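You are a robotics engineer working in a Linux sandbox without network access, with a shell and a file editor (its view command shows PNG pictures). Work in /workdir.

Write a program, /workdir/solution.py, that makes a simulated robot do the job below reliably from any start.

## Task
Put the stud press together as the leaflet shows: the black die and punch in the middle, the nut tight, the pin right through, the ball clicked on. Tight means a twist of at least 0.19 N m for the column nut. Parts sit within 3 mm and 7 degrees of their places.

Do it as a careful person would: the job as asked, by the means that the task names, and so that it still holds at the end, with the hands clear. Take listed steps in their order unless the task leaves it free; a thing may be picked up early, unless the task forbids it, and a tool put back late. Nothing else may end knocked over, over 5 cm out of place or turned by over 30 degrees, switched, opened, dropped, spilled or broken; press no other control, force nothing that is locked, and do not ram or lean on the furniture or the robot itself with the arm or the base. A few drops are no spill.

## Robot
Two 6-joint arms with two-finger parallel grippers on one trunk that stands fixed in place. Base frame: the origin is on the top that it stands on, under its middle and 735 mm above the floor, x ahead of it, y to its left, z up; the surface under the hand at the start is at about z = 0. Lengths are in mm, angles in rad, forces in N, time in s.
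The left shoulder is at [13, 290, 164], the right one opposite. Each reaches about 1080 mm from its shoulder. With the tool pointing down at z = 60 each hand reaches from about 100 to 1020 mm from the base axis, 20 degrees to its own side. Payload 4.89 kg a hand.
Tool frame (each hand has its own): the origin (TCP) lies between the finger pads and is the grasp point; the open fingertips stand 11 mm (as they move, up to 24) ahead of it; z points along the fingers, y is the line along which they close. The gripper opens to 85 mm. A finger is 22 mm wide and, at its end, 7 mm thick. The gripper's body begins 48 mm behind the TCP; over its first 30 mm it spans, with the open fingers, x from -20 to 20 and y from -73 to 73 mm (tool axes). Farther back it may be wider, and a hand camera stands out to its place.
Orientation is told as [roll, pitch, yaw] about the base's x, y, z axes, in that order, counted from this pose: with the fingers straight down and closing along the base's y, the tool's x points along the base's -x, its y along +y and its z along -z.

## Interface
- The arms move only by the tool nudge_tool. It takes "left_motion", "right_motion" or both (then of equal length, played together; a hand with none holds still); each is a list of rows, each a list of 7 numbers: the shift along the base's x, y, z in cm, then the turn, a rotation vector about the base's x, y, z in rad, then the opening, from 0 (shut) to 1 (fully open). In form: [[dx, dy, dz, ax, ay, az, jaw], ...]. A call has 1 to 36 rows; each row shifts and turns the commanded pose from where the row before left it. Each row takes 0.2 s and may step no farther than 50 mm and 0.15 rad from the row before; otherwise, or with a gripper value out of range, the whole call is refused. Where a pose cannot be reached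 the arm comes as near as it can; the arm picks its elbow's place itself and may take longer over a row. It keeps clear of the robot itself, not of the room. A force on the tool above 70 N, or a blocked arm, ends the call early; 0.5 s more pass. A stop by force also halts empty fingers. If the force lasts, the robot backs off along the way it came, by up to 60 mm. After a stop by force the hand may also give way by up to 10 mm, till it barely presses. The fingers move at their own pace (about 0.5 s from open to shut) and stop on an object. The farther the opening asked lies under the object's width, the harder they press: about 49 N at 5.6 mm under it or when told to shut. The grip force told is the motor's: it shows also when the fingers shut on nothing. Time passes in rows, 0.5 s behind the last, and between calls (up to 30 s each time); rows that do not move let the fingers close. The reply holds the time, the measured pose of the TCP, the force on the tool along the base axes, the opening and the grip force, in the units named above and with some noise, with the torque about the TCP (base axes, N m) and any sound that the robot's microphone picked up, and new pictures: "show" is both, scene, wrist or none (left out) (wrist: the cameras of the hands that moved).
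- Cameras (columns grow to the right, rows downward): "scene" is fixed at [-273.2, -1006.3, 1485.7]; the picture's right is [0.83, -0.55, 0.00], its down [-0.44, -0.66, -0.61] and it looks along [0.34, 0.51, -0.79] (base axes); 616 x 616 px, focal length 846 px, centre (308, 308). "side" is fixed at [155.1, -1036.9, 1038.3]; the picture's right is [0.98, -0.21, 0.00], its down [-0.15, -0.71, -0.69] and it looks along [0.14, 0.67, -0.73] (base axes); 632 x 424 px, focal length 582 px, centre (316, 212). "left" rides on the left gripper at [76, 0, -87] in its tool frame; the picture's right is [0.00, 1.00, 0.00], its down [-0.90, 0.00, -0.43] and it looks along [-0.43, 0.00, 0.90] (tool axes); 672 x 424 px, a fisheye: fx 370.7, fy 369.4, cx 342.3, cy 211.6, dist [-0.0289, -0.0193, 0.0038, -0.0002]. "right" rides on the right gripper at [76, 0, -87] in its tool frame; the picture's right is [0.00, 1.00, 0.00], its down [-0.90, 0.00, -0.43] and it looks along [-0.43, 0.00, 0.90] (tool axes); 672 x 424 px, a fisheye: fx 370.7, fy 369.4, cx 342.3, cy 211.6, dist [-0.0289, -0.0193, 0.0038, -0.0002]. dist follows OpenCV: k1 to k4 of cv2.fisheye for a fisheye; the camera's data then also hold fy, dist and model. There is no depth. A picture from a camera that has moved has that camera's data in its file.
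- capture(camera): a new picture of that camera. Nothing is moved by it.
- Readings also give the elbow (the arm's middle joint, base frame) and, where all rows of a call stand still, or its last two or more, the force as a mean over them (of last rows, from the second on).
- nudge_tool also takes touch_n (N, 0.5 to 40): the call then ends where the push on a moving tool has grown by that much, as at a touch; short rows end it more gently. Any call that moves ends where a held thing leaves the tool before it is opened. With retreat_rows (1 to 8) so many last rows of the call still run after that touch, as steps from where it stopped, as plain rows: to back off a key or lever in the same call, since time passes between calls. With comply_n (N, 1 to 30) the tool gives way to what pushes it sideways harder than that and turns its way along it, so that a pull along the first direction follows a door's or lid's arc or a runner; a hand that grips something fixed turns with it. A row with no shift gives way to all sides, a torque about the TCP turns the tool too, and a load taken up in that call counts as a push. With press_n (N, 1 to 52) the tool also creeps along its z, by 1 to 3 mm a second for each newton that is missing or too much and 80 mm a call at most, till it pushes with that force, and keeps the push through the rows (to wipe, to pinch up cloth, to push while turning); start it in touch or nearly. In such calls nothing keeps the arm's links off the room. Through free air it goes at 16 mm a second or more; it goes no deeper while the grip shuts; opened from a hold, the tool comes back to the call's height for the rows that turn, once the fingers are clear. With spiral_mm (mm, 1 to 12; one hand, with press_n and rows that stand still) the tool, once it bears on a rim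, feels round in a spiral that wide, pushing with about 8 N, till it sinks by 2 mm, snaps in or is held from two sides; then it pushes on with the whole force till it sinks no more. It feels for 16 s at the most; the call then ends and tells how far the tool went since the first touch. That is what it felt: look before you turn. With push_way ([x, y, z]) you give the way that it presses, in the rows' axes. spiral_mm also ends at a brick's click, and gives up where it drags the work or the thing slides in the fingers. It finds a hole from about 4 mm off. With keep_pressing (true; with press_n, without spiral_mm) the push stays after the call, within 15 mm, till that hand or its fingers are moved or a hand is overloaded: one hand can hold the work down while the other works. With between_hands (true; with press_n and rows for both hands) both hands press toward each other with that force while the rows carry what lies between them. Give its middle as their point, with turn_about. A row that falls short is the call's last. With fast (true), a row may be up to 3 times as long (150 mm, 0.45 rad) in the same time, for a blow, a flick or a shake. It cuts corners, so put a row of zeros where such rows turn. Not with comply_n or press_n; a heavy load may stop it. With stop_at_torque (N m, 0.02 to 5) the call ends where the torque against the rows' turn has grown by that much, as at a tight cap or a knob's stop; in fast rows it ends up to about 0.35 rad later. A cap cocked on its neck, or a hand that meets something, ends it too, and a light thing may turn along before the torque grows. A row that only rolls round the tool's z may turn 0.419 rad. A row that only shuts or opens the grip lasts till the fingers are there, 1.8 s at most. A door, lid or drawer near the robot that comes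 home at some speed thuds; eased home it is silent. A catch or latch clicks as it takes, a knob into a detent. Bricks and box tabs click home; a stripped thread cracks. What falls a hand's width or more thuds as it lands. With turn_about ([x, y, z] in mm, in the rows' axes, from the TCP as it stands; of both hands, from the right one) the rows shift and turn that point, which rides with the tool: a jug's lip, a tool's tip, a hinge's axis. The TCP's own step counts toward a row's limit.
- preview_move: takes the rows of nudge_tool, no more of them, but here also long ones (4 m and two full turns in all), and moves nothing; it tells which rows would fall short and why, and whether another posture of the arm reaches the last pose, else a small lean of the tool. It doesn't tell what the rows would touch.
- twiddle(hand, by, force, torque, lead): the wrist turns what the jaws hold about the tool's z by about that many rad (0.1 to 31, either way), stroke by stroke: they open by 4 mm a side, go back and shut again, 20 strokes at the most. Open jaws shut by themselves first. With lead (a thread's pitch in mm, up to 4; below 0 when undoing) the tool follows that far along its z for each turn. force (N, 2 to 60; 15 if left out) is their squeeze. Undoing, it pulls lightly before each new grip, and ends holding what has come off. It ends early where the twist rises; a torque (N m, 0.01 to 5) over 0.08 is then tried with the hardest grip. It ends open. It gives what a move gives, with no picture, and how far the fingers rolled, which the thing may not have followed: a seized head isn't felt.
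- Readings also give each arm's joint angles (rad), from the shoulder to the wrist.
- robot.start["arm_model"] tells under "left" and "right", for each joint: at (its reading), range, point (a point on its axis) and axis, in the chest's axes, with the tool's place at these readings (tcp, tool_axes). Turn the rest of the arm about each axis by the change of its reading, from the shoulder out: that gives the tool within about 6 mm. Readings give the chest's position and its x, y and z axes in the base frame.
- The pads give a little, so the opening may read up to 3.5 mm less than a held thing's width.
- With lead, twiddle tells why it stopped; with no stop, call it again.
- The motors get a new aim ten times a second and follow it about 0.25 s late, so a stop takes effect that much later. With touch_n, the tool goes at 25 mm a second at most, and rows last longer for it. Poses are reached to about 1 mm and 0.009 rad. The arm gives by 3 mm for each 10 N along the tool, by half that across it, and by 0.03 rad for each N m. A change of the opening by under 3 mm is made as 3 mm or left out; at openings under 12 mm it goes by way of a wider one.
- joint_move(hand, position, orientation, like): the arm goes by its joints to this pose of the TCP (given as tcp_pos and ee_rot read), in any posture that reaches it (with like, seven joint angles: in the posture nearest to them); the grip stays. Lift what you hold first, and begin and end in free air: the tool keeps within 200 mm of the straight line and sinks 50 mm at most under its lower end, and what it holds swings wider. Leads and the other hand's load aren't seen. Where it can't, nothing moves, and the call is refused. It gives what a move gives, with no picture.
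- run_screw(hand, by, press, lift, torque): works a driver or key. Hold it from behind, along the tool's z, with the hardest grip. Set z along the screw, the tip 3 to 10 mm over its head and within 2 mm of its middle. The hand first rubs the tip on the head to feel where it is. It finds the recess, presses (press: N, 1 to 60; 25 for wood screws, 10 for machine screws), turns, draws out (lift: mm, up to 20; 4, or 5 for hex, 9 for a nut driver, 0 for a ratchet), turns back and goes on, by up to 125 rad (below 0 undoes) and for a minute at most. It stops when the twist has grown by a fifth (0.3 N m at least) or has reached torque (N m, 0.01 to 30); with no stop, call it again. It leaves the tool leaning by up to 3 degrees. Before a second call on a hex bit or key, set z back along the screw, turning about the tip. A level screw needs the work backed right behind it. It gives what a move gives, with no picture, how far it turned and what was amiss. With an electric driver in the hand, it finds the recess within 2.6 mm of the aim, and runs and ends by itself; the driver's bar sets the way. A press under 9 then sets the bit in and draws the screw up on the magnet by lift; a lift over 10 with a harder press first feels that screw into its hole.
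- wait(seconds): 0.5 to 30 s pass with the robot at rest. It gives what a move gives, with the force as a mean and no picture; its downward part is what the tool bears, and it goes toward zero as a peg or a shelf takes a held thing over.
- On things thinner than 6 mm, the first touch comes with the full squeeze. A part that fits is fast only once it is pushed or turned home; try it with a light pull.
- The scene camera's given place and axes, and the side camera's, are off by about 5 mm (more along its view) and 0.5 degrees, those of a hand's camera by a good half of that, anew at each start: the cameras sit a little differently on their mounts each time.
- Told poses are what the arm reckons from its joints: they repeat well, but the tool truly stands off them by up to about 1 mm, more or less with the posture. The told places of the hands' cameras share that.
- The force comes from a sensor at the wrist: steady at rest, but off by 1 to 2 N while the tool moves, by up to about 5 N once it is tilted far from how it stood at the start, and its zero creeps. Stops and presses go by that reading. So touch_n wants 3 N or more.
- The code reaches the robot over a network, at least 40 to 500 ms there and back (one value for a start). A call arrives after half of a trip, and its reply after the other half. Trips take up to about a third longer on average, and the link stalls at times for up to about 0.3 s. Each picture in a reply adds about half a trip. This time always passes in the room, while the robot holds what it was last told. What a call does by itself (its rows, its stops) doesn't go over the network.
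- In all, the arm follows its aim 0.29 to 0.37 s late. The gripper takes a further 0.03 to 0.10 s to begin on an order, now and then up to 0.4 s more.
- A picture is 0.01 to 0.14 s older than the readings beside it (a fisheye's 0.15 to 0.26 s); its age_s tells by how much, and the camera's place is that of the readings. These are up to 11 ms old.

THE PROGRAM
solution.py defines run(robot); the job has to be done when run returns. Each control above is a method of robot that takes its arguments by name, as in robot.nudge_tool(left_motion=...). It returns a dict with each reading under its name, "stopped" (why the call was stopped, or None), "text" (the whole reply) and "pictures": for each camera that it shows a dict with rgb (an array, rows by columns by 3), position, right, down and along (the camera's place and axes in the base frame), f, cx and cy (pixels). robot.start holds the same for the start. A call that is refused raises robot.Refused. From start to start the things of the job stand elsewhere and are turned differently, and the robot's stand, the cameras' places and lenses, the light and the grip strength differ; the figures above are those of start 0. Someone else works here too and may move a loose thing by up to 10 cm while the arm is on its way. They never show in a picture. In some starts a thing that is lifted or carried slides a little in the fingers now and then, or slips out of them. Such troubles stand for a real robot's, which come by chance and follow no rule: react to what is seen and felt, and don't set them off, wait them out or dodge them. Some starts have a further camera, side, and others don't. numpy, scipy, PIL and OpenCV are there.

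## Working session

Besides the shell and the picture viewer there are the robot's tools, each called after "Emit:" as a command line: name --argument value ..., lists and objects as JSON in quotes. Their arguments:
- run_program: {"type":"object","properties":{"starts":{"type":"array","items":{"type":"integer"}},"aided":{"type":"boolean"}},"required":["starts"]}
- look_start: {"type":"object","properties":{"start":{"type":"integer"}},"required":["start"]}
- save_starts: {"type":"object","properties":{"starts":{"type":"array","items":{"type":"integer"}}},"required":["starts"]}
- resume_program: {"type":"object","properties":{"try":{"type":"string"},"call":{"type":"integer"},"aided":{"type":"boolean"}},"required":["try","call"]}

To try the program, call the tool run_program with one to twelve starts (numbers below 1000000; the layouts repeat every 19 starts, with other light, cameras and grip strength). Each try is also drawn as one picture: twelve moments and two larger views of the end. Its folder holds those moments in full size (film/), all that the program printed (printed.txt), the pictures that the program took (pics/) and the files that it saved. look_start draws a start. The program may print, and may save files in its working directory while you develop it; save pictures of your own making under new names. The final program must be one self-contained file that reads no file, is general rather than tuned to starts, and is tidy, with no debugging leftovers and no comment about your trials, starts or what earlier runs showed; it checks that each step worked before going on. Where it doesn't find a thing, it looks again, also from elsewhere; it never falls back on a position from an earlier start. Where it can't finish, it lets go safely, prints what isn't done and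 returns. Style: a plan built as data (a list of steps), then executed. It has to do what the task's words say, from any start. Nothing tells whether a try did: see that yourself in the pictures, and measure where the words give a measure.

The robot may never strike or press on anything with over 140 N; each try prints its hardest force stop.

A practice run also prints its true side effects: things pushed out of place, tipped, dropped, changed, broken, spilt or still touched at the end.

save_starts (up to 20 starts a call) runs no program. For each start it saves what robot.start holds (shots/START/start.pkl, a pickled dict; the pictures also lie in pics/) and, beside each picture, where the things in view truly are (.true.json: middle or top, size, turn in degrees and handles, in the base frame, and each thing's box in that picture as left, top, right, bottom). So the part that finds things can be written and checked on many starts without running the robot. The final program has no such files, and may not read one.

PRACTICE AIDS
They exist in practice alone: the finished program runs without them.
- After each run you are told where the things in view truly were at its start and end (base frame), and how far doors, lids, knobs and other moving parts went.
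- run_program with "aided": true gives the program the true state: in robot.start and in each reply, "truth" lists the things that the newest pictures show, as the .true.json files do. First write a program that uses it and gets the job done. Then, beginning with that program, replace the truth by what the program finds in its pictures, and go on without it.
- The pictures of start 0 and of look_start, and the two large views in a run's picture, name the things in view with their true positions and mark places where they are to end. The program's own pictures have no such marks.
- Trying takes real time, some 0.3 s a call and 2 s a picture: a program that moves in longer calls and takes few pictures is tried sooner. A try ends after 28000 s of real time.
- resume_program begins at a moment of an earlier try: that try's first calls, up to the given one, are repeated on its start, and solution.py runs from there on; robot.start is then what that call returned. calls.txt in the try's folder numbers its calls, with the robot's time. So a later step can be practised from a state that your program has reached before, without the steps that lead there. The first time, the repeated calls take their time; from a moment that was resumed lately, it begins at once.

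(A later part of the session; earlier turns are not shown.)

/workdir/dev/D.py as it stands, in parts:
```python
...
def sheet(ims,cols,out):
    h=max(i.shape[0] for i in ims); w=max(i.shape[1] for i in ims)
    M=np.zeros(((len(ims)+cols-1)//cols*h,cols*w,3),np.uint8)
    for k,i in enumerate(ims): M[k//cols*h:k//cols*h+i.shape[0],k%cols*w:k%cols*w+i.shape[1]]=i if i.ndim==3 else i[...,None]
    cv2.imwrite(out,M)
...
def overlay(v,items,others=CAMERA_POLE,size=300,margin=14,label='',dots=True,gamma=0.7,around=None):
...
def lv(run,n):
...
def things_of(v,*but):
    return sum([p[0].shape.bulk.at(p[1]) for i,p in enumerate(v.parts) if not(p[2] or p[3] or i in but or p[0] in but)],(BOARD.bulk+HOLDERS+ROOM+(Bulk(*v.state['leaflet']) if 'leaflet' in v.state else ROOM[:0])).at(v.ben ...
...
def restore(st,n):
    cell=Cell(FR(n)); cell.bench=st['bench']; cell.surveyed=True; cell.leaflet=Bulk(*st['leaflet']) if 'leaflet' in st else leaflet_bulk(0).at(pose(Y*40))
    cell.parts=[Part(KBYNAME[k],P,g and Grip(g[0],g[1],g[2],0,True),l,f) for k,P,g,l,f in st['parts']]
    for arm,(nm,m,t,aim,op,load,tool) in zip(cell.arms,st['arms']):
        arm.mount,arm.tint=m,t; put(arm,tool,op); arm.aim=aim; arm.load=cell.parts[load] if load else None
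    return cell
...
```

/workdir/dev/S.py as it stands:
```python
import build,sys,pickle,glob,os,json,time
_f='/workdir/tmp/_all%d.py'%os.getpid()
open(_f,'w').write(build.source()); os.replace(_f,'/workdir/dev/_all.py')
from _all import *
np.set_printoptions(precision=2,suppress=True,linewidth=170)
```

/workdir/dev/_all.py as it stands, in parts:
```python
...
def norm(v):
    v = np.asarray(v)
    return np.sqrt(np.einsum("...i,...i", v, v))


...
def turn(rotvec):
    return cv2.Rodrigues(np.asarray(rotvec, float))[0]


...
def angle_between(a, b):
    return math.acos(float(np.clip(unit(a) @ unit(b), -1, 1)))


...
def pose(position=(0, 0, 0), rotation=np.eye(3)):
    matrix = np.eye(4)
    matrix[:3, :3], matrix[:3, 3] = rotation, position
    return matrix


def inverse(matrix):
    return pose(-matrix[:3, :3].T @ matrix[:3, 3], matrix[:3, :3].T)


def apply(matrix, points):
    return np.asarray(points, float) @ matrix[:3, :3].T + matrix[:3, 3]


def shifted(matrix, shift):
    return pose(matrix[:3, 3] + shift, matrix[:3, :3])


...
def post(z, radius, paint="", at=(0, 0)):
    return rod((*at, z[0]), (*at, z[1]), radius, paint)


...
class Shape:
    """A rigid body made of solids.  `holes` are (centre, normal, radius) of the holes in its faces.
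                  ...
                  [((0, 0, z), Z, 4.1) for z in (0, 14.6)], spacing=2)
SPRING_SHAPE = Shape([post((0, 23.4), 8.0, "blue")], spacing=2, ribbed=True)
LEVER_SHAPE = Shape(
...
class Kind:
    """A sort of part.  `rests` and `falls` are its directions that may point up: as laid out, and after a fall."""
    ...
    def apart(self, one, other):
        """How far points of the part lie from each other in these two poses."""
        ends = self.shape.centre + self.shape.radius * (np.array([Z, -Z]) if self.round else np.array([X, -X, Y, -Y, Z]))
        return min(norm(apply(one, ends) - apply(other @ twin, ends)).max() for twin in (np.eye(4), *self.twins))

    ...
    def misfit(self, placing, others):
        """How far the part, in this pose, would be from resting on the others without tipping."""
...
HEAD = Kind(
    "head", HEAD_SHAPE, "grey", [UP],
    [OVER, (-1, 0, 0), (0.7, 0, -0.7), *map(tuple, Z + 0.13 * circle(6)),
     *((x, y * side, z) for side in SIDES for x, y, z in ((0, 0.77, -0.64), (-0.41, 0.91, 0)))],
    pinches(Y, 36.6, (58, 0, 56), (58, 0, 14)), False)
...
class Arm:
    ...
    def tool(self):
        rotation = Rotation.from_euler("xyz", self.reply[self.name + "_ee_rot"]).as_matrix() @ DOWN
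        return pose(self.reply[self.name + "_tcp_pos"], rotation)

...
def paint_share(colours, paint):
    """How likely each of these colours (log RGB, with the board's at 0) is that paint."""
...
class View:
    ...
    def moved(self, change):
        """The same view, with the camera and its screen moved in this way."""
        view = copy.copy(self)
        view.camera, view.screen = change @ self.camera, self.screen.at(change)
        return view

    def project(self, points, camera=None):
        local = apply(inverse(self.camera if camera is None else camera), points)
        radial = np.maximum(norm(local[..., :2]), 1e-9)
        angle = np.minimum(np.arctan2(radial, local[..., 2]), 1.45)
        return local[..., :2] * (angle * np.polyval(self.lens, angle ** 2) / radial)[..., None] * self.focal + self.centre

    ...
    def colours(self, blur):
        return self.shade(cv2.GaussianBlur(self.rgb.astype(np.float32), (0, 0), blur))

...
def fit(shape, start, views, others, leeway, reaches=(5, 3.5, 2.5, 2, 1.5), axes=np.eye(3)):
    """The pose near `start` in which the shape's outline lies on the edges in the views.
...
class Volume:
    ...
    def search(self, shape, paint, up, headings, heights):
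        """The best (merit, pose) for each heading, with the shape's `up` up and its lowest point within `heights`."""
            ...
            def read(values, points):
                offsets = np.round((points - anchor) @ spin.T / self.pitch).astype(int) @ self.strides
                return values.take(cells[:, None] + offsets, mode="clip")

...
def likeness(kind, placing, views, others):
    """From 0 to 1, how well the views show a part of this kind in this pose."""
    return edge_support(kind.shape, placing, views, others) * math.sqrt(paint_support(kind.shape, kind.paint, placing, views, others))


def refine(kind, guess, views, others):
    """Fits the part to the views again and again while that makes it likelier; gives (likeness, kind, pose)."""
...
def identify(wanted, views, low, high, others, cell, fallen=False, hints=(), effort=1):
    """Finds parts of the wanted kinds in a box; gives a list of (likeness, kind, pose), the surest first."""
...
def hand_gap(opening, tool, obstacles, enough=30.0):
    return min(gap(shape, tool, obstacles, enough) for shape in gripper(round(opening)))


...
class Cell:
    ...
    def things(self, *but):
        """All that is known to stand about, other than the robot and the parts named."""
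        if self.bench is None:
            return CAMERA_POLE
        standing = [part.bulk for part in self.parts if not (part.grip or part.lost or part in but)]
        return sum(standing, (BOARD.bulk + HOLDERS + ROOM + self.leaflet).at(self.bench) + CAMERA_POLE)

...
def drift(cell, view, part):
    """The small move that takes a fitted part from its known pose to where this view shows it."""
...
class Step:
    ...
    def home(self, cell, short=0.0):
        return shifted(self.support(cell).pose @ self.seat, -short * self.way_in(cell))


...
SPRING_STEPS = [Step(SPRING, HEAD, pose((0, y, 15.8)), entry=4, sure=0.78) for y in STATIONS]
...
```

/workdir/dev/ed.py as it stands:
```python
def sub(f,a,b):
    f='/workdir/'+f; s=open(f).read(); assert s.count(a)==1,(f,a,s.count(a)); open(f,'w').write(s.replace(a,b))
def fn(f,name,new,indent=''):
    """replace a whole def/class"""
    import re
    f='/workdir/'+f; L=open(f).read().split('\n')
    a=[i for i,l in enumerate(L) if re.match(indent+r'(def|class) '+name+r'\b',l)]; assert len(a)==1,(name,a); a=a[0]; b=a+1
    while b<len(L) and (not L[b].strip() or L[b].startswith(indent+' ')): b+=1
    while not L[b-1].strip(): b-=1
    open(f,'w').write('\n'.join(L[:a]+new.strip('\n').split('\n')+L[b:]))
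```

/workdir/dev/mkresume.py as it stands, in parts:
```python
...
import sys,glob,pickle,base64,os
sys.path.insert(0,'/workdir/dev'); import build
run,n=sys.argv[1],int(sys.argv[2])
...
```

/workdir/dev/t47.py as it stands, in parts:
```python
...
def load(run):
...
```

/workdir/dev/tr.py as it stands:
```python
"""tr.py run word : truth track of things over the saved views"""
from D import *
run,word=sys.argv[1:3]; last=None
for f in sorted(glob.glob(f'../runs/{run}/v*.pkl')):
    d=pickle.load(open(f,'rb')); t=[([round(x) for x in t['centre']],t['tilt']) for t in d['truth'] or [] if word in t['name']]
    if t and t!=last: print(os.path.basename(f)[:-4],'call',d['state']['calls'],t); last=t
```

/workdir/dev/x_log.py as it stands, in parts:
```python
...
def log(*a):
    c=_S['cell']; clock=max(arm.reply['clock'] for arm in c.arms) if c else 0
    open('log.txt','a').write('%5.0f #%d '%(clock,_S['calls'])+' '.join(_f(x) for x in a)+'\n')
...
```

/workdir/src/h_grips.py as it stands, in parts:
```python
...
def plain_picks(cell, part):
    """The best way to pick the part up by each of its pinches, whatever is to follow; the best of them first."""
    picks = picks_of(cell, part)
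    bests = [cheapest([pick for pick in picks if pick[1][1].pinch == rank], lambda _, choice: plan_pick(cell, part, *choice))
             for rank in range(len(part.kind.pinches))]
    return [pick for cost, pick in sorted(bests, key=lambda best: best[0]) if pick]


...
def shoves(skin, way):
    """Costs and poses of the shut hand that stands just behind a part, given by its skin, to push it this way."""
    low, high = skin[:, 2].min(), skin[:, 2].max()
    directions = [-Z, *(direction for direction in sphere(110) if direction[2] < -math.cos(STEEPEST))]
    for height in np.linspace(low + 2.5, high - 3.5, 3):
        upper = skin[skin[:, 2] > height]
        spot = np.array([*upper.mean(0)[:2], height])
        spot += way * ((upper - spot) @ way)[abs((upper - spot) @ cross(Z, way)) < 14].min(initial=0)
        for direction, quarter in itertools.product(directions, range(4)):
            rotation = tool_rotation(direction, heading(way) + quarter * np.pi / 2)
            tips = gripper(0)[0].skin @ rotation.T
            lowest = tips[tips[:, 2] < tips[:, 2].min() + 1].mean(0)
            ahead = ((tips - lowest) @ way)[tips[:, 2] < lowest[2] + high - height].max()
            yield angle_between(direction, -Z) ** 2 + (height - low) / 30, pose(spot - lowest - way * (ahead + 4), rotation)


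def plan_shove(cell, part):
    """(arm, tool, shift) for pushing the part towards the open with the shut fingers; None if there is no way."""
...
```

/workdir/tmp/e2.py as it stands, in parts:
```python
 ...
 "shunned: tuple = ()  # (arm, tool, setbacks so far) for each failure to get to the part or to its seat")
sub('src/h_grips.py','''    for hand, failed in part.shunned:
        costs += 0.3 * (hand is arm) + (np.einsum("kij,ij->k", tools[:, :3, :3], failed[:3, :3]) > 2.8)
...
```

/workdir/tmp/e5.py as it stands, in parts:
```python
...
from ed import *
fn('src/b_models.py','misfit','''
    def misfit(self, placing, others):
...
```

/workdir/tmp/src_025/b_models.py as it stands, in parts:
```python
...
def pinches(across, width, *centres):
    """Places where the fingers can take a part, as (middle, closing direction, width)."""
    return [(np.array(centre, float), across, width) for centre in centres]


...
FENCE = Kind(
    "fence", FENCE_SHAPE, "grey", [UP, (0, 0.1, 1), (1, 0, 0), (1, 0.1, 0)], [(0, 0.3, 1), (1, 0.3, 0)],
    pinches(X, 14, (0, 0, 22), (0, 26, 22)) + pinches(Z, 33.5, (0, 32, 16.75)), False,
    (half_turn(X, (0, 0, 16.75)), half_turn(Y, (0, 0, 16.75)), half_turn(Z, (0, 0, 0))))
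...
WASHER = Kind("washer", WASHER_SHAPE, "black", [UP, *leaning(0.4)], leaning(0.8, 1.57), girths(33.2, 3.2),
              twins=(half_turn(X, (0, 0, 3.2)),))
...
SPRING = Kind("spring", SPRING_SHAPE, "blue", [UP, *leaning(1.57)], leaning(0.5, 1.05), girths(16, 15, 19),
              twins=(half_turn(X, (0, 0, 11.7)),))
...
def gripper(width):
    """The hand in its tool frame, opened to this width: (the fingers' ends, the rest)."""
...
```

```bash
cd /workdir && python3 - <<'E'
import sys; sys.path.insert(0,'/workdir/dev')
from ed import *
sub('src/h_grips.py','for height in np.linspace(low + 2.5, high - 3.5, 3):','for height in (low + 2.5, low + 3.5, (low + high) / 2, 0.25 * low + 0.75 * high):')
sub('src/h_grips.py','yield angle_between(direction, -Z) ** 2 + (height - low) / 30, pose','yield angle_between(direction, -Z) ** 2 + 9 / (high - height), pose')
sub('src/b_models.py','pinches(Z, 33.5, (0, 32, 16.75))','pinches(Z, 33.5, (0, 32, 16.75), (0, 68, 16.75))')
E
cd dev && cat > t71.py <<'E'
from D import *
for run,n,kind in (('024_start44',119,WASHER),('029_start50',41,FENCE),('029_start50',52,FENCE),('029_start50',63,FENCE),('024_start49',130,SPRING)):
    v=lv(run,n); cell=restore(v.state,int(run.split('start')[1])); B=inverse(cell.bench)
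    for part in cell.parts:
        if part.kind is kind and not part.fitted and (part.lost or norm((part.middle-cell.bench[:3,3])[:2])<130):
            t=time.time(); arm,tool,shift=plan_shove(cell,part)
            print(run,kind.name,apply(B,part.middle),arm.name,apply(B,tool[:3,3]),tool[:3,2],shift,round(time.time()-t,1),'tip z',apply(tool,gripper(0)[0].skin)[:,2].min().round(1),
              [round(hand_gap(0,shifted(tool,s*shift),part.bulk),1) for s in (0,.2,.5,1)],'picks now',[(p[0].name,p[1].pinch) for p in plain_picks(cell,part)])
E
python3 t71.py; cd ..; python3 dev/mkresume.py 029_start50 36 1
```

```text
024_start44 washer [101.37  35.71  31.28] right [75.11 36.15 55.42] [-0.09 -0.69 -0.72] [45.27 18.75  0.  ] 2.9 tip z 30.5 [np.float64(4.5), np.float64(-2.9), np.float64(-3.2), np.float64(-0.5)] picks now []
029_start50 fence [-54.44  50.67  18.96] left [-53.75 -50.79  38.29] [ 0.  0. -1.] [ 0. 49.  0.] 4.3 tip z 13.7 [np.float64(4.0), np.float64(-5.5), np.float64(-6.5), np.float64(-6.6)] picks now [('left', 3)]
029_start50 fence [-55.06  50.15  18.87] left [-54.35 -51.29  38.2 ] [ 0.  0. -1.] [ 0. 49.  0.] 4.4 tip z 13.7 [np.float64(4.0), np.float64(-5.5), np.float64(-6.3), np.float64(-6.4)] picks now [('left', 3)]
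029_start50 fence [-54.8   50.2   18.13] left [-54.77 -51.24  38.27] [ 0.  0. -1.] [ 0. 49.  0.] 4.3 tip z 13.7 [np.float64(4.0), np.float64(-5.3), np.float64(-5.3), np.float64(-5.3)] picks now [('left', 3)]
024_start49 spring [-43.86  10.8   22.82] left [-36.61 -12.3   54.61] [ 0.5   0.18 -0.85] [-34.65  34.65   0.  ] 5.9 tip z 28.6 [np.float64(5.2), np.float64(-2.0), np.float64(-3.4), np.float64(7.5)] picks now [('left', 1)]
call 82
```

```bash
cd /workdir && head -3 runs/029_start50/calls.txt; grep -n " 112[0-9]\.\| 113[0-9]\." runs/029_start50/calls.txt
```

```text
1 2.7 s nudge_tool
2 5.1 s nudge_tool
3 7.9 s nudge_tool
263:263 1120.3 s nudge_tool
264:264 1124.7 s nudge_tool
265:265 1129.1 s nudge_tool
```

Emit:
resume_program --try "029_start50" --call 265 --aided true

```text
start 50: the program ran to its end; ended at 1219 s after 29 calls; force stops 0; side effects: none; picture: runs/030_start50/film.png
truly, at the start (base frame, mm): edge fence middle [182.0, 242.0, 25.0], turned 134.0 degrees; press head middle [368.0, 202.0, 48.0], turned -162.0 degrees; thick washer middle [330.0, 335.0, 23.0], turned -90.0 degrees; stud die middle [251.0, -226.0, 24.0], turned -3.0 degrees; return spring middle [411.0, -315.0, 23.0], turned 134.0 degrees; stud punch middle [334.0, -241.0, 43.0], turned 129.0 degrees; eyelet die middle [193.0, -305.0, 13.0], turned -84.0 degrees; return spring middle [433.0, -450.0, 8.0], turned 178.0 degrees; eyelet punch middle [344.0, -342.0, 43.0], turned 13.0 degrees; stud die middle [216.0, -140.0, 24.0], turned -60.0 degrees; return spring middle [220.0, -390.0, 23.0], turned 63.0 degrees; stud punch middle [283.0, -113.0, 43.0], turned -5.0 degrees; press lever middle [557.0, -336.0, 53.0], turned 82.0 degrees; pivot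 pin middle [449.0, -344.0, 27.0], turned 24.0 degrees; column nut middle [386.0, 389.0, 19.0], turned -129.0 degrees; handle ball middle [499.0, 369.0, 26.0], turned -94.0 degrees
truly, at the end (base frame, mm): edge fence middle [377.0, -10.0, 46.0], turned 89.0 degrees; press head middle [435.0, 220.0, 48.0], turned -118.0 degrees; thick washer middle [330.0, 335.0, 23.0], turned -90.0 degrees; stud die middle [344.0, -61.0, 44.0], turned -40.0 degrees; return spring middle [411.0, -315.0, 23.0], turned 134.0 degrees; stud punch middle [334.0, -241.0, 43.0], turned 129.0 degrees; eyelet die middle [344.0, -9.0, 44.0], turned 139.0 degrees; return spring middle [433.0, -450.0, 8.0], turned 178.0 degrees; eyelet punch middle [344.0, -342.0, 43.0], turned 13.0 degrees; stud die middle [344.0, 43.0, 44.0], turned -50.0 degrees; return spring middle [220.0, -390.0, 23.0], turned 63.0 degrees; stud punch middle [475.0, -220.0, 43.0], turned -39.0 degrees; press lever middle [557.0, -336.0, 53.0], turned 82.0 degrees; pivot pin middle [449.0, -344.0, 27.0], turned 6.0 degrees; column nut middle [386.0, 389.0, 19.0], turned -129.0 degrees; handle ball middle [499.0, 369.0, 26.0], turned -94.0 degrees
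Not in place: head, washer, nut, spring, spring, spring, brass punch, black punch, brass punch, lever, pin, ball.
```

```bash
cd /workdir && grep -v "like " runs/030_start50/log.txt | cut -c1-170 | head -30; cd dev; python3 tr.py 024_start49 spring | tail -8 | cut -c1-200; python3 v.py 024_start49 126 127 129 130 -s 400 -dots -at -42,10,20 2>&1 | tail
```

```text
 1129 #0 == STEP 3 fence rss 91
 1143 #4 examine fence ['v002', 'v003'] [290.7 41.4 19.3] moved 1.87 tilt 93 [0.83] cpu6.4
 1143 #4 choose_pick left lean 3 w 33.50 cost 1.30 mid [-68.0 0.0 19.6] rel 90 cpu1.3
 1161 #8 reach_in corr [0.1 1.1 -0.2] miss [-0.3 -0.7 -0.3]  cpu0.0
 1166 #10 pick_up width 33.80 F [-1.1 -0.8 0.1] cpu0.1
 1180 #15 reach_in corr [0.1 -0.6 -0.5] miss [-0.2 1.0 0.7]  cpu0.0
 1187 #19 hand_over right width 14.40 [305.6 -35.9 173.7] 35 cpu0.7
 1198 #21 measure_hold v006 d [0.1 1.5 -0.2] rot 0.01 sup 0.88 cpu0.2
 1198 #21 line_up drift [-1.5 -0.3 0.2 -1.5] short 0.00 lean 0 yaw 1.57 cpu0.4
 1203 #23     touch off [-0.2 0.0 0.7] F [-0.4 0.0 0.3] w 14.00 stopped in row 14 (right hand): the force on the tool change 
 1219 #29 END
v001_find_base_ call 1 [([267, -346, 23], 0), ([273, -65, 23], 0), ([211, -132, 23], 0)]
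v097_examine_spring call 208 [([267, -346, 23], 0), ([301, 2, 19], 90), ([211, -132, 23], 0)]
v100_line_up_spring call 216 [([267, -346, 23], 0), ([301, 2, 19], 90), ([347, 42, 139], 0)]
v101_carry_out_spring call 222 [([267, -346, 23], 0), ([301, 2, 19], 90), ([346, 42, 114], 0)]
v105_line_up_spring call 231 [([345, -11, 140], 0), ([301, 2, 19], 90), ([346, 42, 114], 0)]
v106_carry_out_spring call 237 [([345, -10, 114], 0), ([301, 2, 19], 90), ([346, 42, 114], 0)]
v121_examine_spring call 262 [([345, -10, 114], 0), ([304, 1, 19], 90), ([346, 42, 114], 0)]
v126_examine_spring call 274 [([345, -10, 114], 0), ([303, 1, 19], 90), ([346, 42, 114], 0)]
usage: v.py [-h] [-m M] [-s S] [-c C] [-at AT] [-full] [-dots] [-t T]
            items [items ...]
v.py: error: argument -at: expected one argument
```

```bash
cd /workdir
cd dev; python3 v.py 024_start49 126 127 129 130 -s 400 -dots -at=-42,10,20 2>&1 | tail -3; grep -n "spring" ../runs/024_start49/log.txt | tail -32 | cut -c1-150
```

```text
3:   71 #24 survey ball[492 398 25]/1 nut[414 364 19]/3 spring[272 -65 24]/2 spring[210 -132 25]/2 fence[163 295 25]/5 die[234 -181 26]/2 punch[354 -1
70:  516 #130 survey ball[492 398 25]/1 nut[415 364 19]/1 spring[272 -65 24]/2 spring[210 -133 23]/1 punch[354 -180 43]/1 lever[467 -220 57]/0 punch[3
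113:  885 #196 == STEP 7 spring rss 337
114:  893 #198 examine spring ['v094', 'v095'] [272.0 -65.7 23.2] moved 2.58 tilt 0 [0.89] cpu0.7
120:  914 #206     DROP spring row 5 [346.7 41.5 159.5] w 0.00
121:  915 #207 !! line_up the spring has left the fingers
122:  915 #207 !! fit_in the spring has left the fingers
123:  923 #209 examine spring ['v097', 'v098'] [210.3 -132.8 23.2] moved 0.89 tilt 0 [0.81] cpu0.7
130:  950 #222 is_seated spring True ['v101'] like 0.95 off [-0.1 -0.5 -0.7] drift [0.1 0.2 0.4 -0.3] cpu0.2
131:  950 #222 == STEP 8 spring rss 337
132:  962 #224 examine spring ['v102', 'v103'] [265.7 -346.0 23.3] moved 1.94 tilt 0 [0.86] cpu0.8
139:  991 #237 is_seated spring True ['v106'] like 0.91 off [0.0 -0.7 -0.3] drift [0.0 0.6 0.2 0.2] cpu0.2
140:  991 #237 == STEP 9 spring rss 337
141: 1013 #242 examine spring ['v109', 'v110'] [300.3 1.1 22.6] moved 2.30 tilt 73 [0.69] cpu1.3
142: 1013 #242 examine spring ['v109', 'v110'] [300.3 1.1 22.6] moved 133.00 tilt 73 [0.69] cpu4.5
144: 1023 #244 !! pick_up the spring is no longer where it was
145: 1031 #246 examine spring ['v112', 'v113'] [300.4 1.2 23.5] moved 0.90 tilt 67 [0.65] cpu1.5
147: 1040 #248 !! pick_up the spring is no longer where it was
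148: 1048 #250 examine spring ['v115', 'v116'] [300.2 0.8 23.1] moved 0.56 tilt 69 [0.61] cpu1.3
150: 1058 #252 !! pick_up the spring is no longer where it was
151: 1065 #254 examine spring ['v118', 'v119'] [300.1 0.9 23.1] moved 0.14 tilt 70 [0.67] cpu1.3
155: 1084 #261 !! pick_up the fingers did not close on the spring as they should
156: 1092 #263 examine spring ['v121', 'v122'] [304.8 0.4 19.5] moved 5.95 tilt 90 [0.68] cpu1.4
158: 1103 #265 examine spring ['v123', 'v124'] [303.2 -0.1 22.6] moved 3.59 tilt 72 [0.69] cpu1.4
162: 1126 #273 !! pick_up the fingers did not close on the spring as they should
163: 1132 #275 examine spring ['v126', 'v127'] [301.2 0.5 23.2] moved 2.14 tilt 68 [0.64] cpu1.0
165: 1144 #278 !! pick_up the spring is no longer where it was
166: 1152 #280 examine spring ['v129', 'v130'] [302.7 0.6 23.4] moved 1.51 tilt 66 [0.66] cpu1.0
170: 1170 #287 !! pick_up the fingers did not close on the spring as they should
```

View /workdir/tmp/o.png

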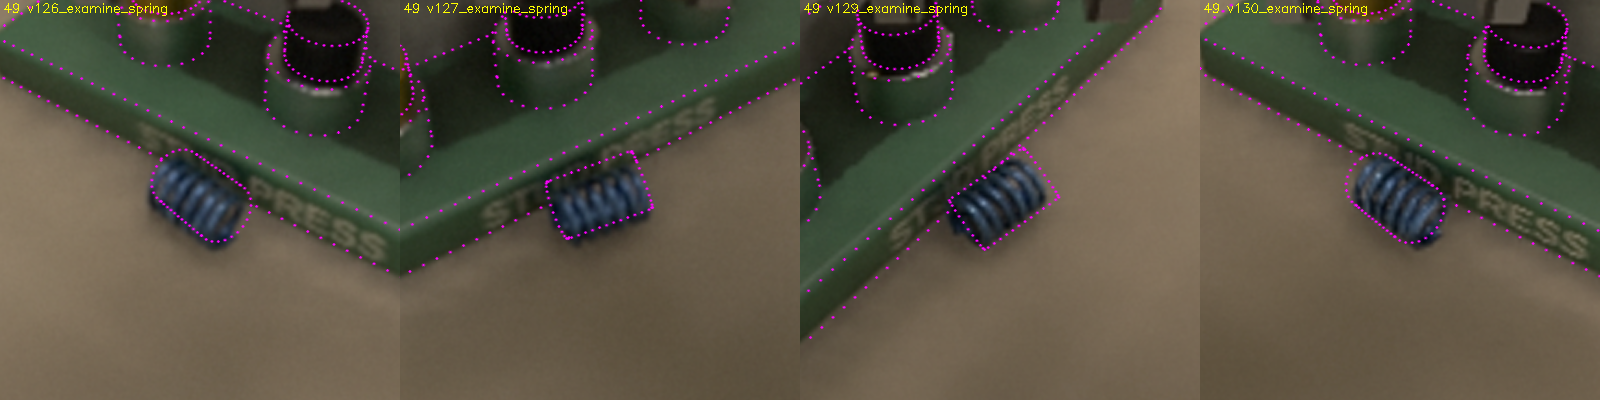

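```bash
cd /workdir/dev; cat > t72.py <<'E'
from D import *
ims=[];ms=[]
vs=[lv('024_start49',n) for n in (126,127,129,130)]
P=np.array([303,1,19.])
for v in vs:
    c=v.project(P); M=np.array([[-5,0,200+5*c[0]],[0,-5,200+5*c[1]]])
    ims.append(cv2.warpAffine((255*(v.rgb[...,::-1]/255.)**0.6).astype(np.uint8),M,(400,400),flags=cv2.INTER_CUBIC))
    m=paint_share(v.colours(1),'blue'); m2=cv2.morphologyEx(m,cv2.MORPH_CLOSE,np.ones((5,5)))
    ms.append(cv2.warpAffine((255*np.dstack([m2,m,m])).astype(np.uint8),M,(400,400),flags=cv2.INTER_CUBIC))
    print(v.arm.tint, v.eye)
sheet(ims+ms,4,'/workdir/tmp/o.png')
v=vs[1]; i=[k for k,p in enumerate(v.parts) if p[0] is SPRING and not p[4]][0]; oth=things_of(v,i)
for pair in (vs[:2],vs[2:],vs):
  for a in (80,90,100,110):
    R=turn(Z*np.radians(a))@turn(Y*np.pi/2); T=pose(P-R@SPRING_SHAPE.centre,R)
    s,_,F=refine(SPRING,T,pair,oth)
    print(a,round(likeness(SPRING,T,pair,oth),2),round(s,2),apply(F,SPRING_SHAPE.centre),F[:3,2],round(SPRING.misfit(F,oth),1))
  T=v.parts[i][1]; print('old',likeness(SPRING,T,pair,oth),SPRING.misfit(T,oth),T[:3,2])
E
python3 t72.py
```

```text
[102.  87.  68.] [188.02 -77.5  179.78]
[102.  87.  68.] [188.92  78.46 180.28]
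[106.  89.  69.] [217.62 105.05 184.89]
[106.  89.  69.] [190.77 -77.38 184.2 ]
80 0.54 0.54 [302.83   0.59  19.05] [0.11 0.99 0.02] 0.6
90 0.42 0.55 [302.88   0.62  18.98] [0.06 0.99 0.08] 1.4
100 0.29 0.52 [302.62   0.85  19.31] [-0.02  0.98  0.18] 2.1
110 0.23 0.51 [302.48   0.86  19.39] [-0.06  0.97  0.22] 2.5
old 0.2604247507839066 0.02473671548301848 [-0.38 -0.87  0.31]
80 0.35 0.64 [304.59  -0.07  18.38] [0.13 0.99 0.02] 1.3
90 0.43 0.62 [304.56  -0.13  18.34] [0.09 0.99 0.08] 2.0
100 0.32 0.62 [304.09   0.16  19.13] [-0.    0.98  0.21] 3.1
110 0.2 0.59 [303.99   0.17  19.28] [-0.03  0.97  0.25] 4.3
old 0.26489356196109437 0.02473671548301848 [-0.38 -0.87  0.31]
80 0.45 0.51 [304.06   0.07  18.63] [0.11 0.99 0.03] 1.1
90 0.42 0.51 [304.04   0.01  18.42] [0.07 0.99 0.08] 1.9
100 0.31 0.5 [304.05   0.01  18.58] [0.03 0.99 0.14] 2.4
110 0.22 0.44 [303.89   0.17  19.07] [-0.01  0.97  0.23] 4.7
old 0.26122968009021474 0.02473671548301848 [-0.38 -0.87  0.31]
```

View /workdir/tmp/o.png

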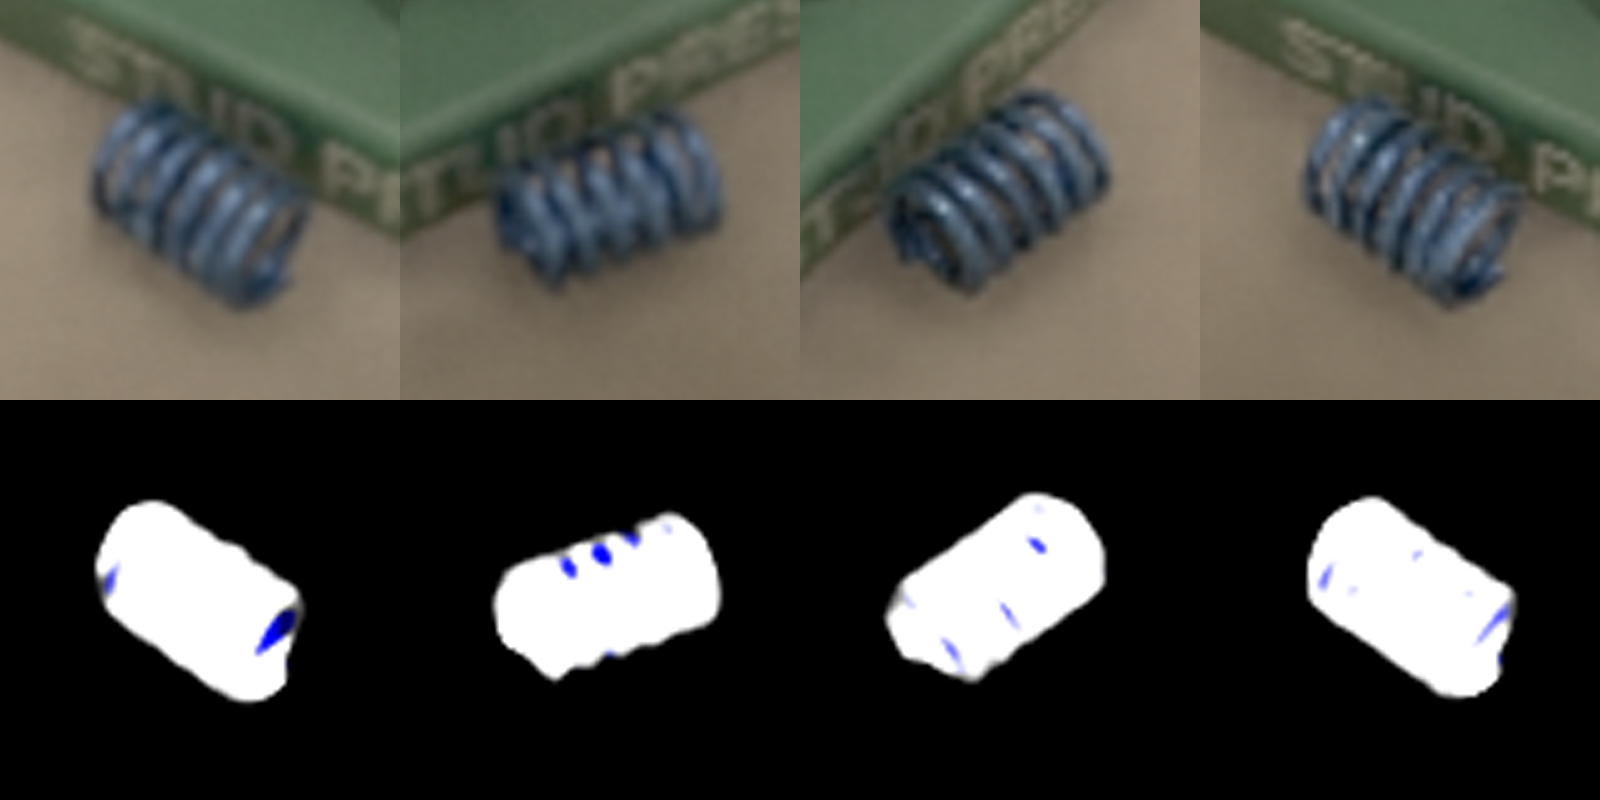

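```bash
cd /workdir/dev; cat > t73.py <<'E'
from D import *
import _all
vs=[lv('024_start49',n) for n in (126,127,129,130)]
P=np.array([303,1,19.]); v=vs[1]; i=[k for k,p in enumerate(v.parts) if p[0] is SPRING and not p[4]][0]; oth=things_of(v,i)
R=turn(Z*np.radians(78))@turn(Y*np.pi/2); T=pose(P-R@SPRING_SHAPE.centre,R); ims=[]
Fs=[refine(SPRING,T,vs[:2],oth)[2]]*2+[refine(SPRING,T,vs[2:],oth)[2]]*2
for v,F in zip(vs,Fs): ims.append(overlay(v,[(SPRING_SHAPE,F)],oth,400))
for pair in (vs[:2],vs[2:]):
    f=identify([SPRING],pair,P-[50,50,19],P+[50,50,60],oth,1.5,True)[0]; print(f[0],apply(f[2],SPRING_SHAPE.centre),f[2][:3,2],SPRING.misfit(f[2],oth))
    for v in pair: ims.append(overlay(v,[(SPRING_SHAPE,f[2])],oth,400))
sheet(ims,4,'/workdir/tmp/o.png')
print([t for t in vs[0].truth if 'spring' in t['name']])
E
python3 t73.py
```

```text
0.6519951801773985 [301.26   0.59  21.47] [-0.38 -0.84  0.39] 1.8134017218921388
0.6653003456551161 [302.75   0.59  21.42] [-0.12  0.91  0.41] 2.0358126259889007
[{'name': 'return spring', 'centre': [345.0, -10.0, 114.0], 'size': [17.0, 17.0, 24.0], 'yaw': -144.0, 'tilt': 0, 'foot_top_z': [102.0, 126.0]}, {'name': 'return spring', 'centre': [303.0, 1.0, 19.0], 'size': [17.0, 17.0, 24.0], 'yaw': -8.0, 'tilt': 90, 'foot_top_z': [8.0, 30.0]}, {'name': 'return spring', 'centre': [346.0, 42.0, 114.0], 'size': [17.0, 17.0, 24.0], 'yaw': -40.0, 'tilt': 0, 'foot_top_z': [102.0, 126.0]}]
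```

View /workdir/tmp/o.png

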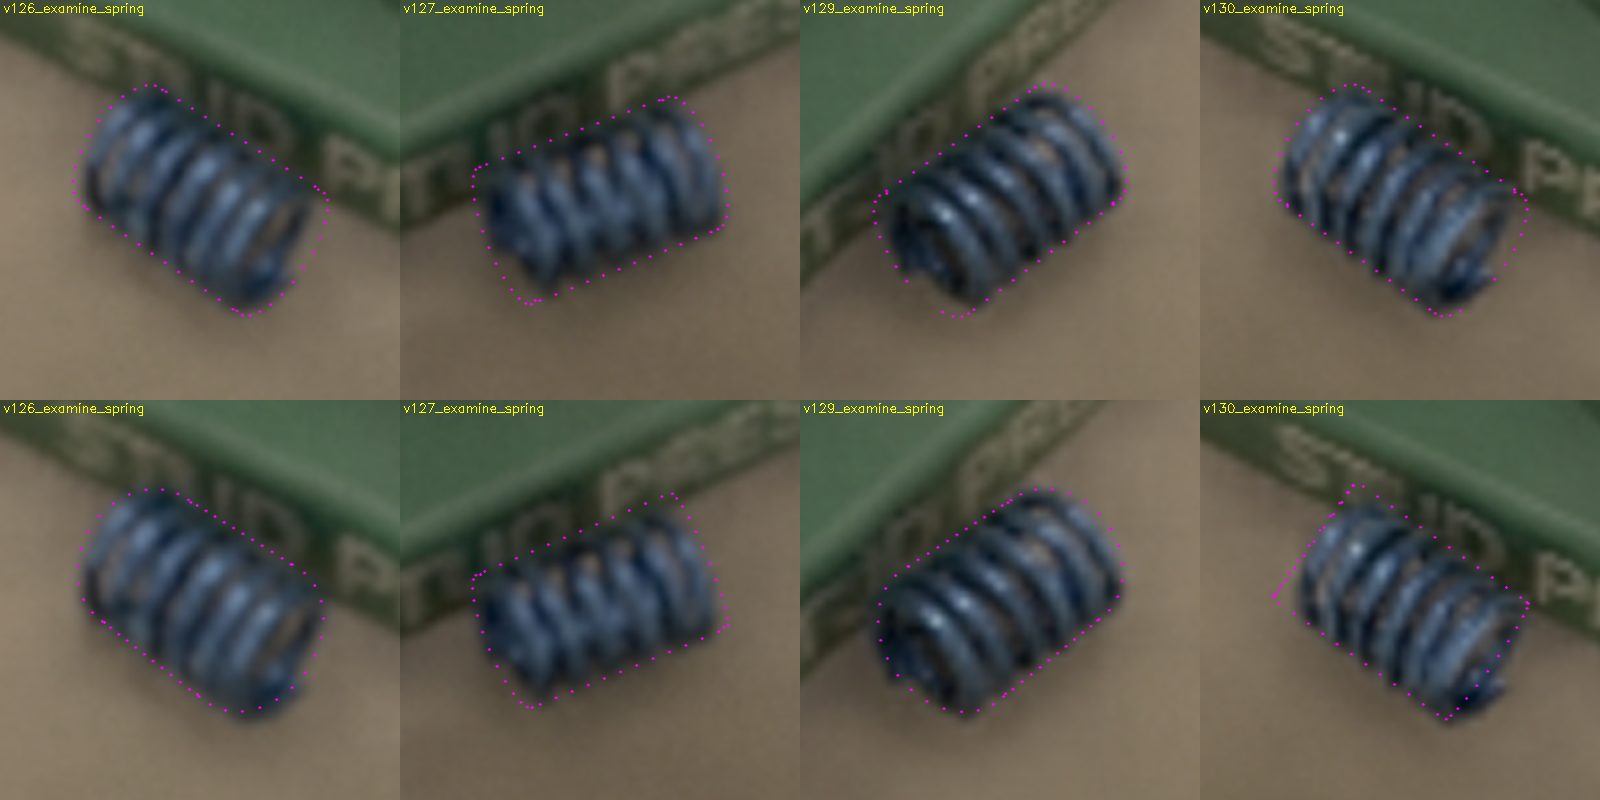

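```bash
cd /workdir/dev; cat > t74.py <<'E'
from D import *
import re
out=[]
for d in sorted(glob.glob('../runs/02[0-4]_start*')):
    run=os.path.basename(d)
    for l in open(d+'/log.txt'):
        m=re.search(r"examine spring \[(.*?)\] \[(.*?)\] moved \S+ tilt (\d+) \[(.*?)\]",l)
        if m and m[1]:
            ns=[int(x) for x in re.findall(r'v(\d+)',m[1])]; P=np.array(m[2].split(),float); v=lv(run,ns[-1])
            ts=[t for t in v.truth or [] if 'spring' in t['name']]
            if not ts: continue
            t=min(ts,key=lambda t:norm(P-t['centre']))
            if norm(P-t['centre'])<15: out.append((run,ns,t,P,int(m[3]),m[4]))
pickle.dump(out,open('../tmp/springs.pkl','wb'))
up=[o for o in out if min(o[2]['tilt'],180-o[2]['tilt'])<3]
print(len(out),'upright',len(up),'tilt err',np.percentile([min(o[4],180-o[4]) for o in up],[50,90,100]))
for o in out:
    if o not in up and '24_start49' not in o[0]: print(o[0],o[1],o[2]['tilt'],o[4],o[3]-o[2]['centre'],o[5])
E
python3 t74.py 2>&1 | tail -40
```

```text
139 upright 111 tilt err [0. 0. 0.]
020_start12 [74, 75] 90 90 [-1.4  0.   0.7] 0.8
020_start15 [99, 100] 90 90 [-0.6  1.3  0.3] 0.74
020_start18 [73, 74] 90 90 [0.4 1.2 0.5] 0.81
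020_start2 [80, 81] 90 21 [-2.5  7.3  6.1] 0.49
020_start2 [83, 84] 90 82 [-0.1  0.4 -0.7] 0.78
020_start7 [70, 71] 90 90 [ 0.4 -0.7  0.5] 0.72
020_start7 [83, 84] 60 53 [ 0.5 -0.7  0.2] 0.72
022_start26 [75, 76, 77] 75 106 [-0.1  0.7 -1. ] 0.7
022_start26 [83, 84] 90 90 [-1.7  0.1  0.4] 0.68
022_start26 [86, 87, 88, 89] 90 90 [-0.2 -0.1  0.4] 0.61
023_start34 [75, 76] 90 90 [-0.9 -1.1  0.2] 0.8
023_start37 [91, 92] 90 90 [ 0.  -0.1  0.3] 0.81
023_start40 [72, 73] 90 90 [-0.1  0.7  0.8] 0.71
Traceback (most recent call last):
  File "/workdir/dev/t74.py", line 18, in <module>
    if o not in up and '24_start49' not in o[0]: print(o[0],o[1],o[2]['tilt'],o[4],o[3]-o[2]['centre'],o[5])
       ^^^^^^^^^^^
ValueError: The truth value of an array with more than one element is ambiguous. Use a.any() or a.all()
```

```bash
cd /workdir/dev; cat > t75.py <<'E'
from D import *
import _all
out=pickle.load(open('../tmp/springs.pkl','rb'))
ly=[o for o in out if min(o[2]['tilt'],180-o[2]['tilt'])>=3]; up=[o for o in out if min(o[2]['tilt'],180-o[2]['tilt'])<3][::6]
variants={'old':[post((0,23.4),8.0,'blue')],
 'short1':[post((1,22.4),8.0,'blue'),post((0,23.4),1,'blue')],
 'short1.5':[post((1.5,21.9),8.0,'blue'),post((0,23.4),1,'blue')],
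 'step':[post((1.7,21.7),8.0,'blue'),post((0,23.4),6,'blue')],
 'short1thin':[post((1,22.4),7.7,'blue'),post((0,23.4),1,'blue')],
 }
for name in sys.argv[1:]:
    sh=Shape(variants[name],spacing=2,ribbed=True); _all.SPRING_SHAPE=sh
    K=Kind("spring", sh, "blue", SPRING.rests,SPRING.falls,SPRING.pinches,twins=SPRING.twins)
    for label,cases in (('lying',ly),('up',up)):
        R=[]
        for run,ns,t,P,_,_ in cases:
            vs=[lv(run,n) for n in ns[-3:]]; v=vs[-1]; C=np.array(t['centre'])
            sp=[k for k,p in enumerate(v.parts) if p[0] is SPRING and not p[4]]
            i=min(sp,key=lambda k:norm(v.parts[k][1][:3,3]-C)) if sp else -1
            oth=things_of(v,i)
            f=identify([K],vs,C*[1,1,0]-[50,50,0],C*[1,1,0]+[50,50,80],oth,1.5,True)
            if not f: R.append((0,99,99)); continue
            s,_,T=f[0]; tl=math.degrees(angle_between(T[:3,2],Z)); tl=min(tl,180-tl)
            R.append((s,norm(apply(T,sh.centre)-C),abs(tl-min(t['tilt'],180-t['tilt']))))
        R=np.array(R); print(name,label,len(R),'score',np.percentile(R[:,0],[0,25,50]),'pos',np.percentile(R[:,1],[50,90,100]),'tilt',np.percentile(R[:,2],[50,75,90,100]),'bad',(R[:,2]>12).sum(),flush=True)
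E
(python3 t75.py old short1 step > ../tmp/a.txt 2>&1 &) ; sleep 3; python3 t75.py short1.5 short1thin; sleep 60; cat ../tmp/a.txt
```

```text
short1.5 lying 28 score [0.2  0.69 0.78] pos [ 1.4   2.92 84.55] tilt [ 4.08  5.89 16.55 34.55] bad 4
short1.5 up 19 score [0.89 0.93 0.94] pos [1.15 1.47 2.2 ] tilt [0.95 1.28 1.68 3.11] bad 0
short1thin lying 28 score [0.11 0.75 0.8 ] pos [ 1.38  3.79 87.11] tilt [ 3.85  8.37 20.42 48.12] bad 7
short1thin up 19 score [0.91 0.93 0.95] pos [1.16 1.43 1.99] tilt [1.14 1.5  1.97 2.66] bad 0
old lying 28 score [0.08 0.65 0.69] pos [ 1.62  2.95 82.2 ] tilt [ 4.24 17.11 20.55 24.1 ] bad 9
old up 19 score [0.79 0.87 0.89] pos [1.32 1.81 2.55] tilt [0.75 1.3  1.66 2.12] bad 0
short1 lying 28 score [0.09 0.73 0.77] pos [ 1.29  4.02 81.17] tilt [ 3.27  8.35 18.39 54.7 ] bad 6
short1 up 19 score [0.87 0.93 0.94] pos [1.13 1.45 2.  ] tilt [1.02 1.36 1.89 2.41] bad 0
step lying 28 score [0.1  0.72 0.77] pos [ 1.32  2.04 86.22] tilt [2.42 4.2  5.08 6.43] bad 0
step up 19 score [0.87 0.91 0.93] pos [1.16 1.59 2.34] tilt [1.14 1.4  1.98 3.41] bad 0
```

```bash
cd /workdir/dev; python3 - <<'E'
s=open('t75.py').read()
s=s.replace(" }\n",""" 's2':[post((2.3,21.1),8.0,'blue'),post((0,23.4),6,'blue')],
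 's3':[post((2.3,21.1),8.0,'blue'),post((0,23.4),5,'blue')],
 's4':[post((1.7,21.7),8.0,'blue'),post((0,23.4),4.5,'blue')],
 's5':[post((2.3,21.1),8.0,'blue'),post((0.4,23.0),6.3,'blue')],
 }
""")
open('t75.py','w').write(s)
E
(python3 t75.py s2 s3 > ../tmp/a.txt 2>&1 &) ; sleep 3; python3 t75.py s4 s5; sleep 10; cat ../tmp/a.txt; grep -h "is_seated spring" ../runs/02[0-4]*/log.txt | awk '{print $5}' | sort | uniq -c;  grep "is_seated spring False" ../runs/01[5-9]*/log.txt ../runs/02[0-4]*/log.txt | cut -c1-130
```

```text
s4 lying 28 score [0.05 0.73 0.78] pos [ 1.44  2.83 78.69] tilt [ 2.65  6.3  11.14 46.65] bad 3
s4 up 19 score [0.84 0.92 0.94] pos [1.13 1.51 2.28] tilt [0.91 1.16 1.59 3.47] bad 0
s5 lying 28 score [0.06 0.7  0.76] pos [ 1.43  2.04 91.22] tilt [ 4.4   7.26  8.63 19.58] bad 2
s5 up 19 score [0.84 0.86 0.88] pos [1.16 1.62 2.73] tilt [1.88 2.87 4.19 7.62] bad 0
s2 lying 28 score [0.12 0.67 0.74] pos [ 1.2   1.99 80.42] tilt [ 3.81  5.11  9.23 18.5 ] bad 2
s2 up 19 score [0.83 0.87 0.88] pos [1.17 1.74 2.57] tilt [1.76 2.51 2.83 7.79] bad 0
s3 lying 28 score [0.18 0.69 0.72] pos [ 1.53  2.96 85.82] tilt [ 3.73  7.91 14.1  29.38] bad 3
s3 up 19 score [0.83 0.88 0.9 ] pos [1.19 1.62 2.54] tilt [1.05 1.54 1.82 2.51] bad 0
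     12 False
    230 True
../runs/020_start12/log.txt:  614 #160 is_seated spring False ['v066'] like 0.76 off [-0.1 0.1 0.0] drift [0.2 0.2 0.2 -0.7] cpu0.
../runs/020_start18/log.txt:  803 #191 is_seated spring False ['v077'] like 0.67 off [0.9 -0.7 -1.1] drift [0.3 0.1 -0.2 -3.0] cpu
../runs/020_start7/log.txt:  832 #207 is_seated spring False ['v080'] like 0.33 off [0.6 0.3 1.1] drift [-0.0 -0.5 0.2 1.1] cpu0.3
../runs/020_start7/log.txt:  846 #210 is_seated spring False ['v081', 'v082'] like 0.08 off [0.8 2.1 0.0] drift [1.4 -1.6 -0.1 1.1
../runs/021_start29/log.txt:  750 #201 is_seated spring False ['v084'] like 0.78 off [0.7 -0.7 -0.9] drift [0.0 -0.0 0.4 -0.1] cpu
../runs/021_start29/log.txt:  848 #234 is_seated spring False ['v100'] like 0.75 off [-0.3 -0.6 -0.1] drift [0.0 0.0 -0.0 -0.2] cp
../runs/022_start26/log.txt:  663 #176 is_seated spring False ['v072'] like 0.00 off [173.7 30.9 -90.6] drift [0.2 -0.3 0.2 -0.4] 
../runs/022_start26/log.txt:  675 #179 is_seated spring False ['v073', 'v074'] like 0.00 off [173.7 30.9 -90.6] drift [-0.5 0.5 0.
../runs/022_start26/log.txt:  733 #194 is_seated spring False ['v080'] like 0.70 off [-0.2 0.1 -0.4] drift [-0.7 -0.5 -0.1 6.5] cp
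../runs/022_start26/log.txt:  846 #226 is_seated spring False ['v092'] like 0.43 off [-0.2 0.2 0.0] drift [0.1 -0.3 0.1 0.3] cpu0.
../runs/023_start37/log.txt:  751 #209 is_seated spring False ['v095'] like 0.71 off [-0.0 -0.4 -1.3] drift [0.4 0.3 0.5 0.4] cpu0
../runs/024_start45/log.txt: 1175 #282 is_seated spring False ['v121'] like 0.49 off [-0.7 -0.4 1.9] drift [-0.4 -1.4 0.2 13.2] cp
```

```bash
cd /workdir && python3 - <<'E'
import sys; sys.path.insert(0,'/workdir/dev')
from ed import *
sub('src/b_models.py','SPRING_SHAPE = Shape([post((0, 23.4), 8.0, "blue")], spacing=2, ribbed=True)','SPRING_SHAPE = Shape([post((1.7, 21.7), 8.0, "blue"), post((0, 23.4), 6.0, "blue")], spacing=2, ribbed=True)')
E
cd dev; cat > t76.py <<'E'
from D import *
import _all,re
NEW=SPRING_SHAPE; OLD=Shape([post((0,23.4),8.0,'blue')],spacing=2,ribbed=True)
R=[]
for d in sorted(glob.glob('../runs/02[0-4]_start*')):
    run=os.path.basename(d)
    for l in open(d+'/log.txt'):
        m=re.search(r"is_seated spring (\w+) \[(.*?)\] like (\S+)",l)
        if not m: continue
        vs=[lv(run,int(x)) for x in re.findall(r'v(\d+)',m[2])]; v=vs[-1]; cell=restore(v.state,0)
        head=[p for p in cell.parts if p.kind is HEAD][0]
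        ts=[t for t in v.truth or [] if 'spring' in t['name']]
        homes=[s.home(cell) for s in SPRING_STEPS]
        sp=[p for p in cell.parts if p.kind is SPRING]
        if 'spring' in v.name:
            c=[(norm((p.pose-h)[:3,3]),i,k) for i,p in enumerate(sp) for k,h in enumerate(homes) if not p.fitted]
            if not c: continue
            _,i,k=min(c)
        else:
            k=sum(p.fitted and 'punch' in p.kind.name for p in cell.parts)%3; i=int(np.argmin([norm((p.pose-homes[k])[:3,3]) for p in sp]))
        part,H=sp[i],homes[k]; C=apply(H,NEW.centre)
        t=min(ts,key=lambda t:norm(C-t['centre'])) if ts else None
        vs=[x.moved(inverse(drift(cell,x,head))) for x in vs]; oth=cell.things(part); sc=[]
        for sh in (OLD,NEW):
            _all.SPRING_SHAPE=sh; K=Kind("spring", sh, "blue", SPRING.rests,SPRING.falls,SPRING.pinches,twins=SPRING.twins)
            T=fit(sh,H,vs,oth,(1,1,1.5,.02,.02,.02),(7,5,3,2,1.5)); sc.append(likeness(K,T,vs,oth)*(K.apart(T,H)<2.8))
        R.append((run,v.name,float(m[3]),*sc,t and np.round(t['centre']-C,1),t and min(t['tilt'],180-t['tilt'])))
good=[r for r in R if r[6] is not None and r[6]<4 and norm(r[5])<3.5]
print(len(R),len(good),'old',np.percentile([r[3] for r in good],[0,2,10,50]),'new',np.percentile([r[4] for r in good],[0,2,10,50]))
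for r in R:
    if not any(r is g for g in good) or r[4]<0.8: print(r[0],r[1],*np.round(r[2:5],2),r[5],r[6])
E
python3 t76.py
```

```text
242 238 old [0.43 0.7  0.84 0.96] new [0.43 0.69 0.84 0.95]
020_start12 v066_carry_out_spring 0.76 0.76 0.7 [ 0.6  1.2 -0.1] 0
020_start18 v077_carry_out_spring 0.67 0.67 0.64 [ 0.9 -1.1  0.1] 0
020_start7 v080_carry_out_spring 0.33 0.33 0.46 [ 2.4 -5.5 -0.8] 60
020_start7 v082_second_look_spring 0.08 0.08 0.06 [ 2.4 -5.5 -0.8] 60
020_start7 v087_carry_out_spring 0.78 0.78 0.77 [0.1 0.6 0.2] 0
021_start0 v066_carry_out_spring 0.84 0.84 0.78 [-0.1  1.5  0.2] 0
021_start13 v079_carry_out_spring 0.81 0.81 0.77 [ 0.7 -0.3  0.2] 0
021_start16 v068_carry_out_spring 0.86 0.86 0.78 [-0.4  0.3  0.4] 0
021_start29 v084_fit_in_brass_punch 0.78 0.71 0.76 [ 0.3 -1.3  0.2] 0
021_start29 v100_fit_in_brass_punch 0.75 0.6 0.66 [-0.8 -0.9  0.2] 0
022_start26 v072_carry_out_spring 0.0 0.0 0.47 [ 4.1 -2.6 -0.8] 75
022_start26 v074_second_look_spring 0.0 0.0 0.39 [ 4.1 -2.6 -0.8] 75
022_start26 v092_carry_out_spring 0.43 0.43 0.43 [-0.1 -0.1  0.2] 0
023_start32 v073_carry_out_spring 0.83 0.83 0.75 [-0.   0.1  0.1] 0
023_start37 v095_carry_out_spring 0.71 0.71 0.65 [1.  0.8 0.2] 0
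024_start45 v121_carry_out_spring 0.49 0.48 0.47 [-0.8 -3.4  0.2] 0
```

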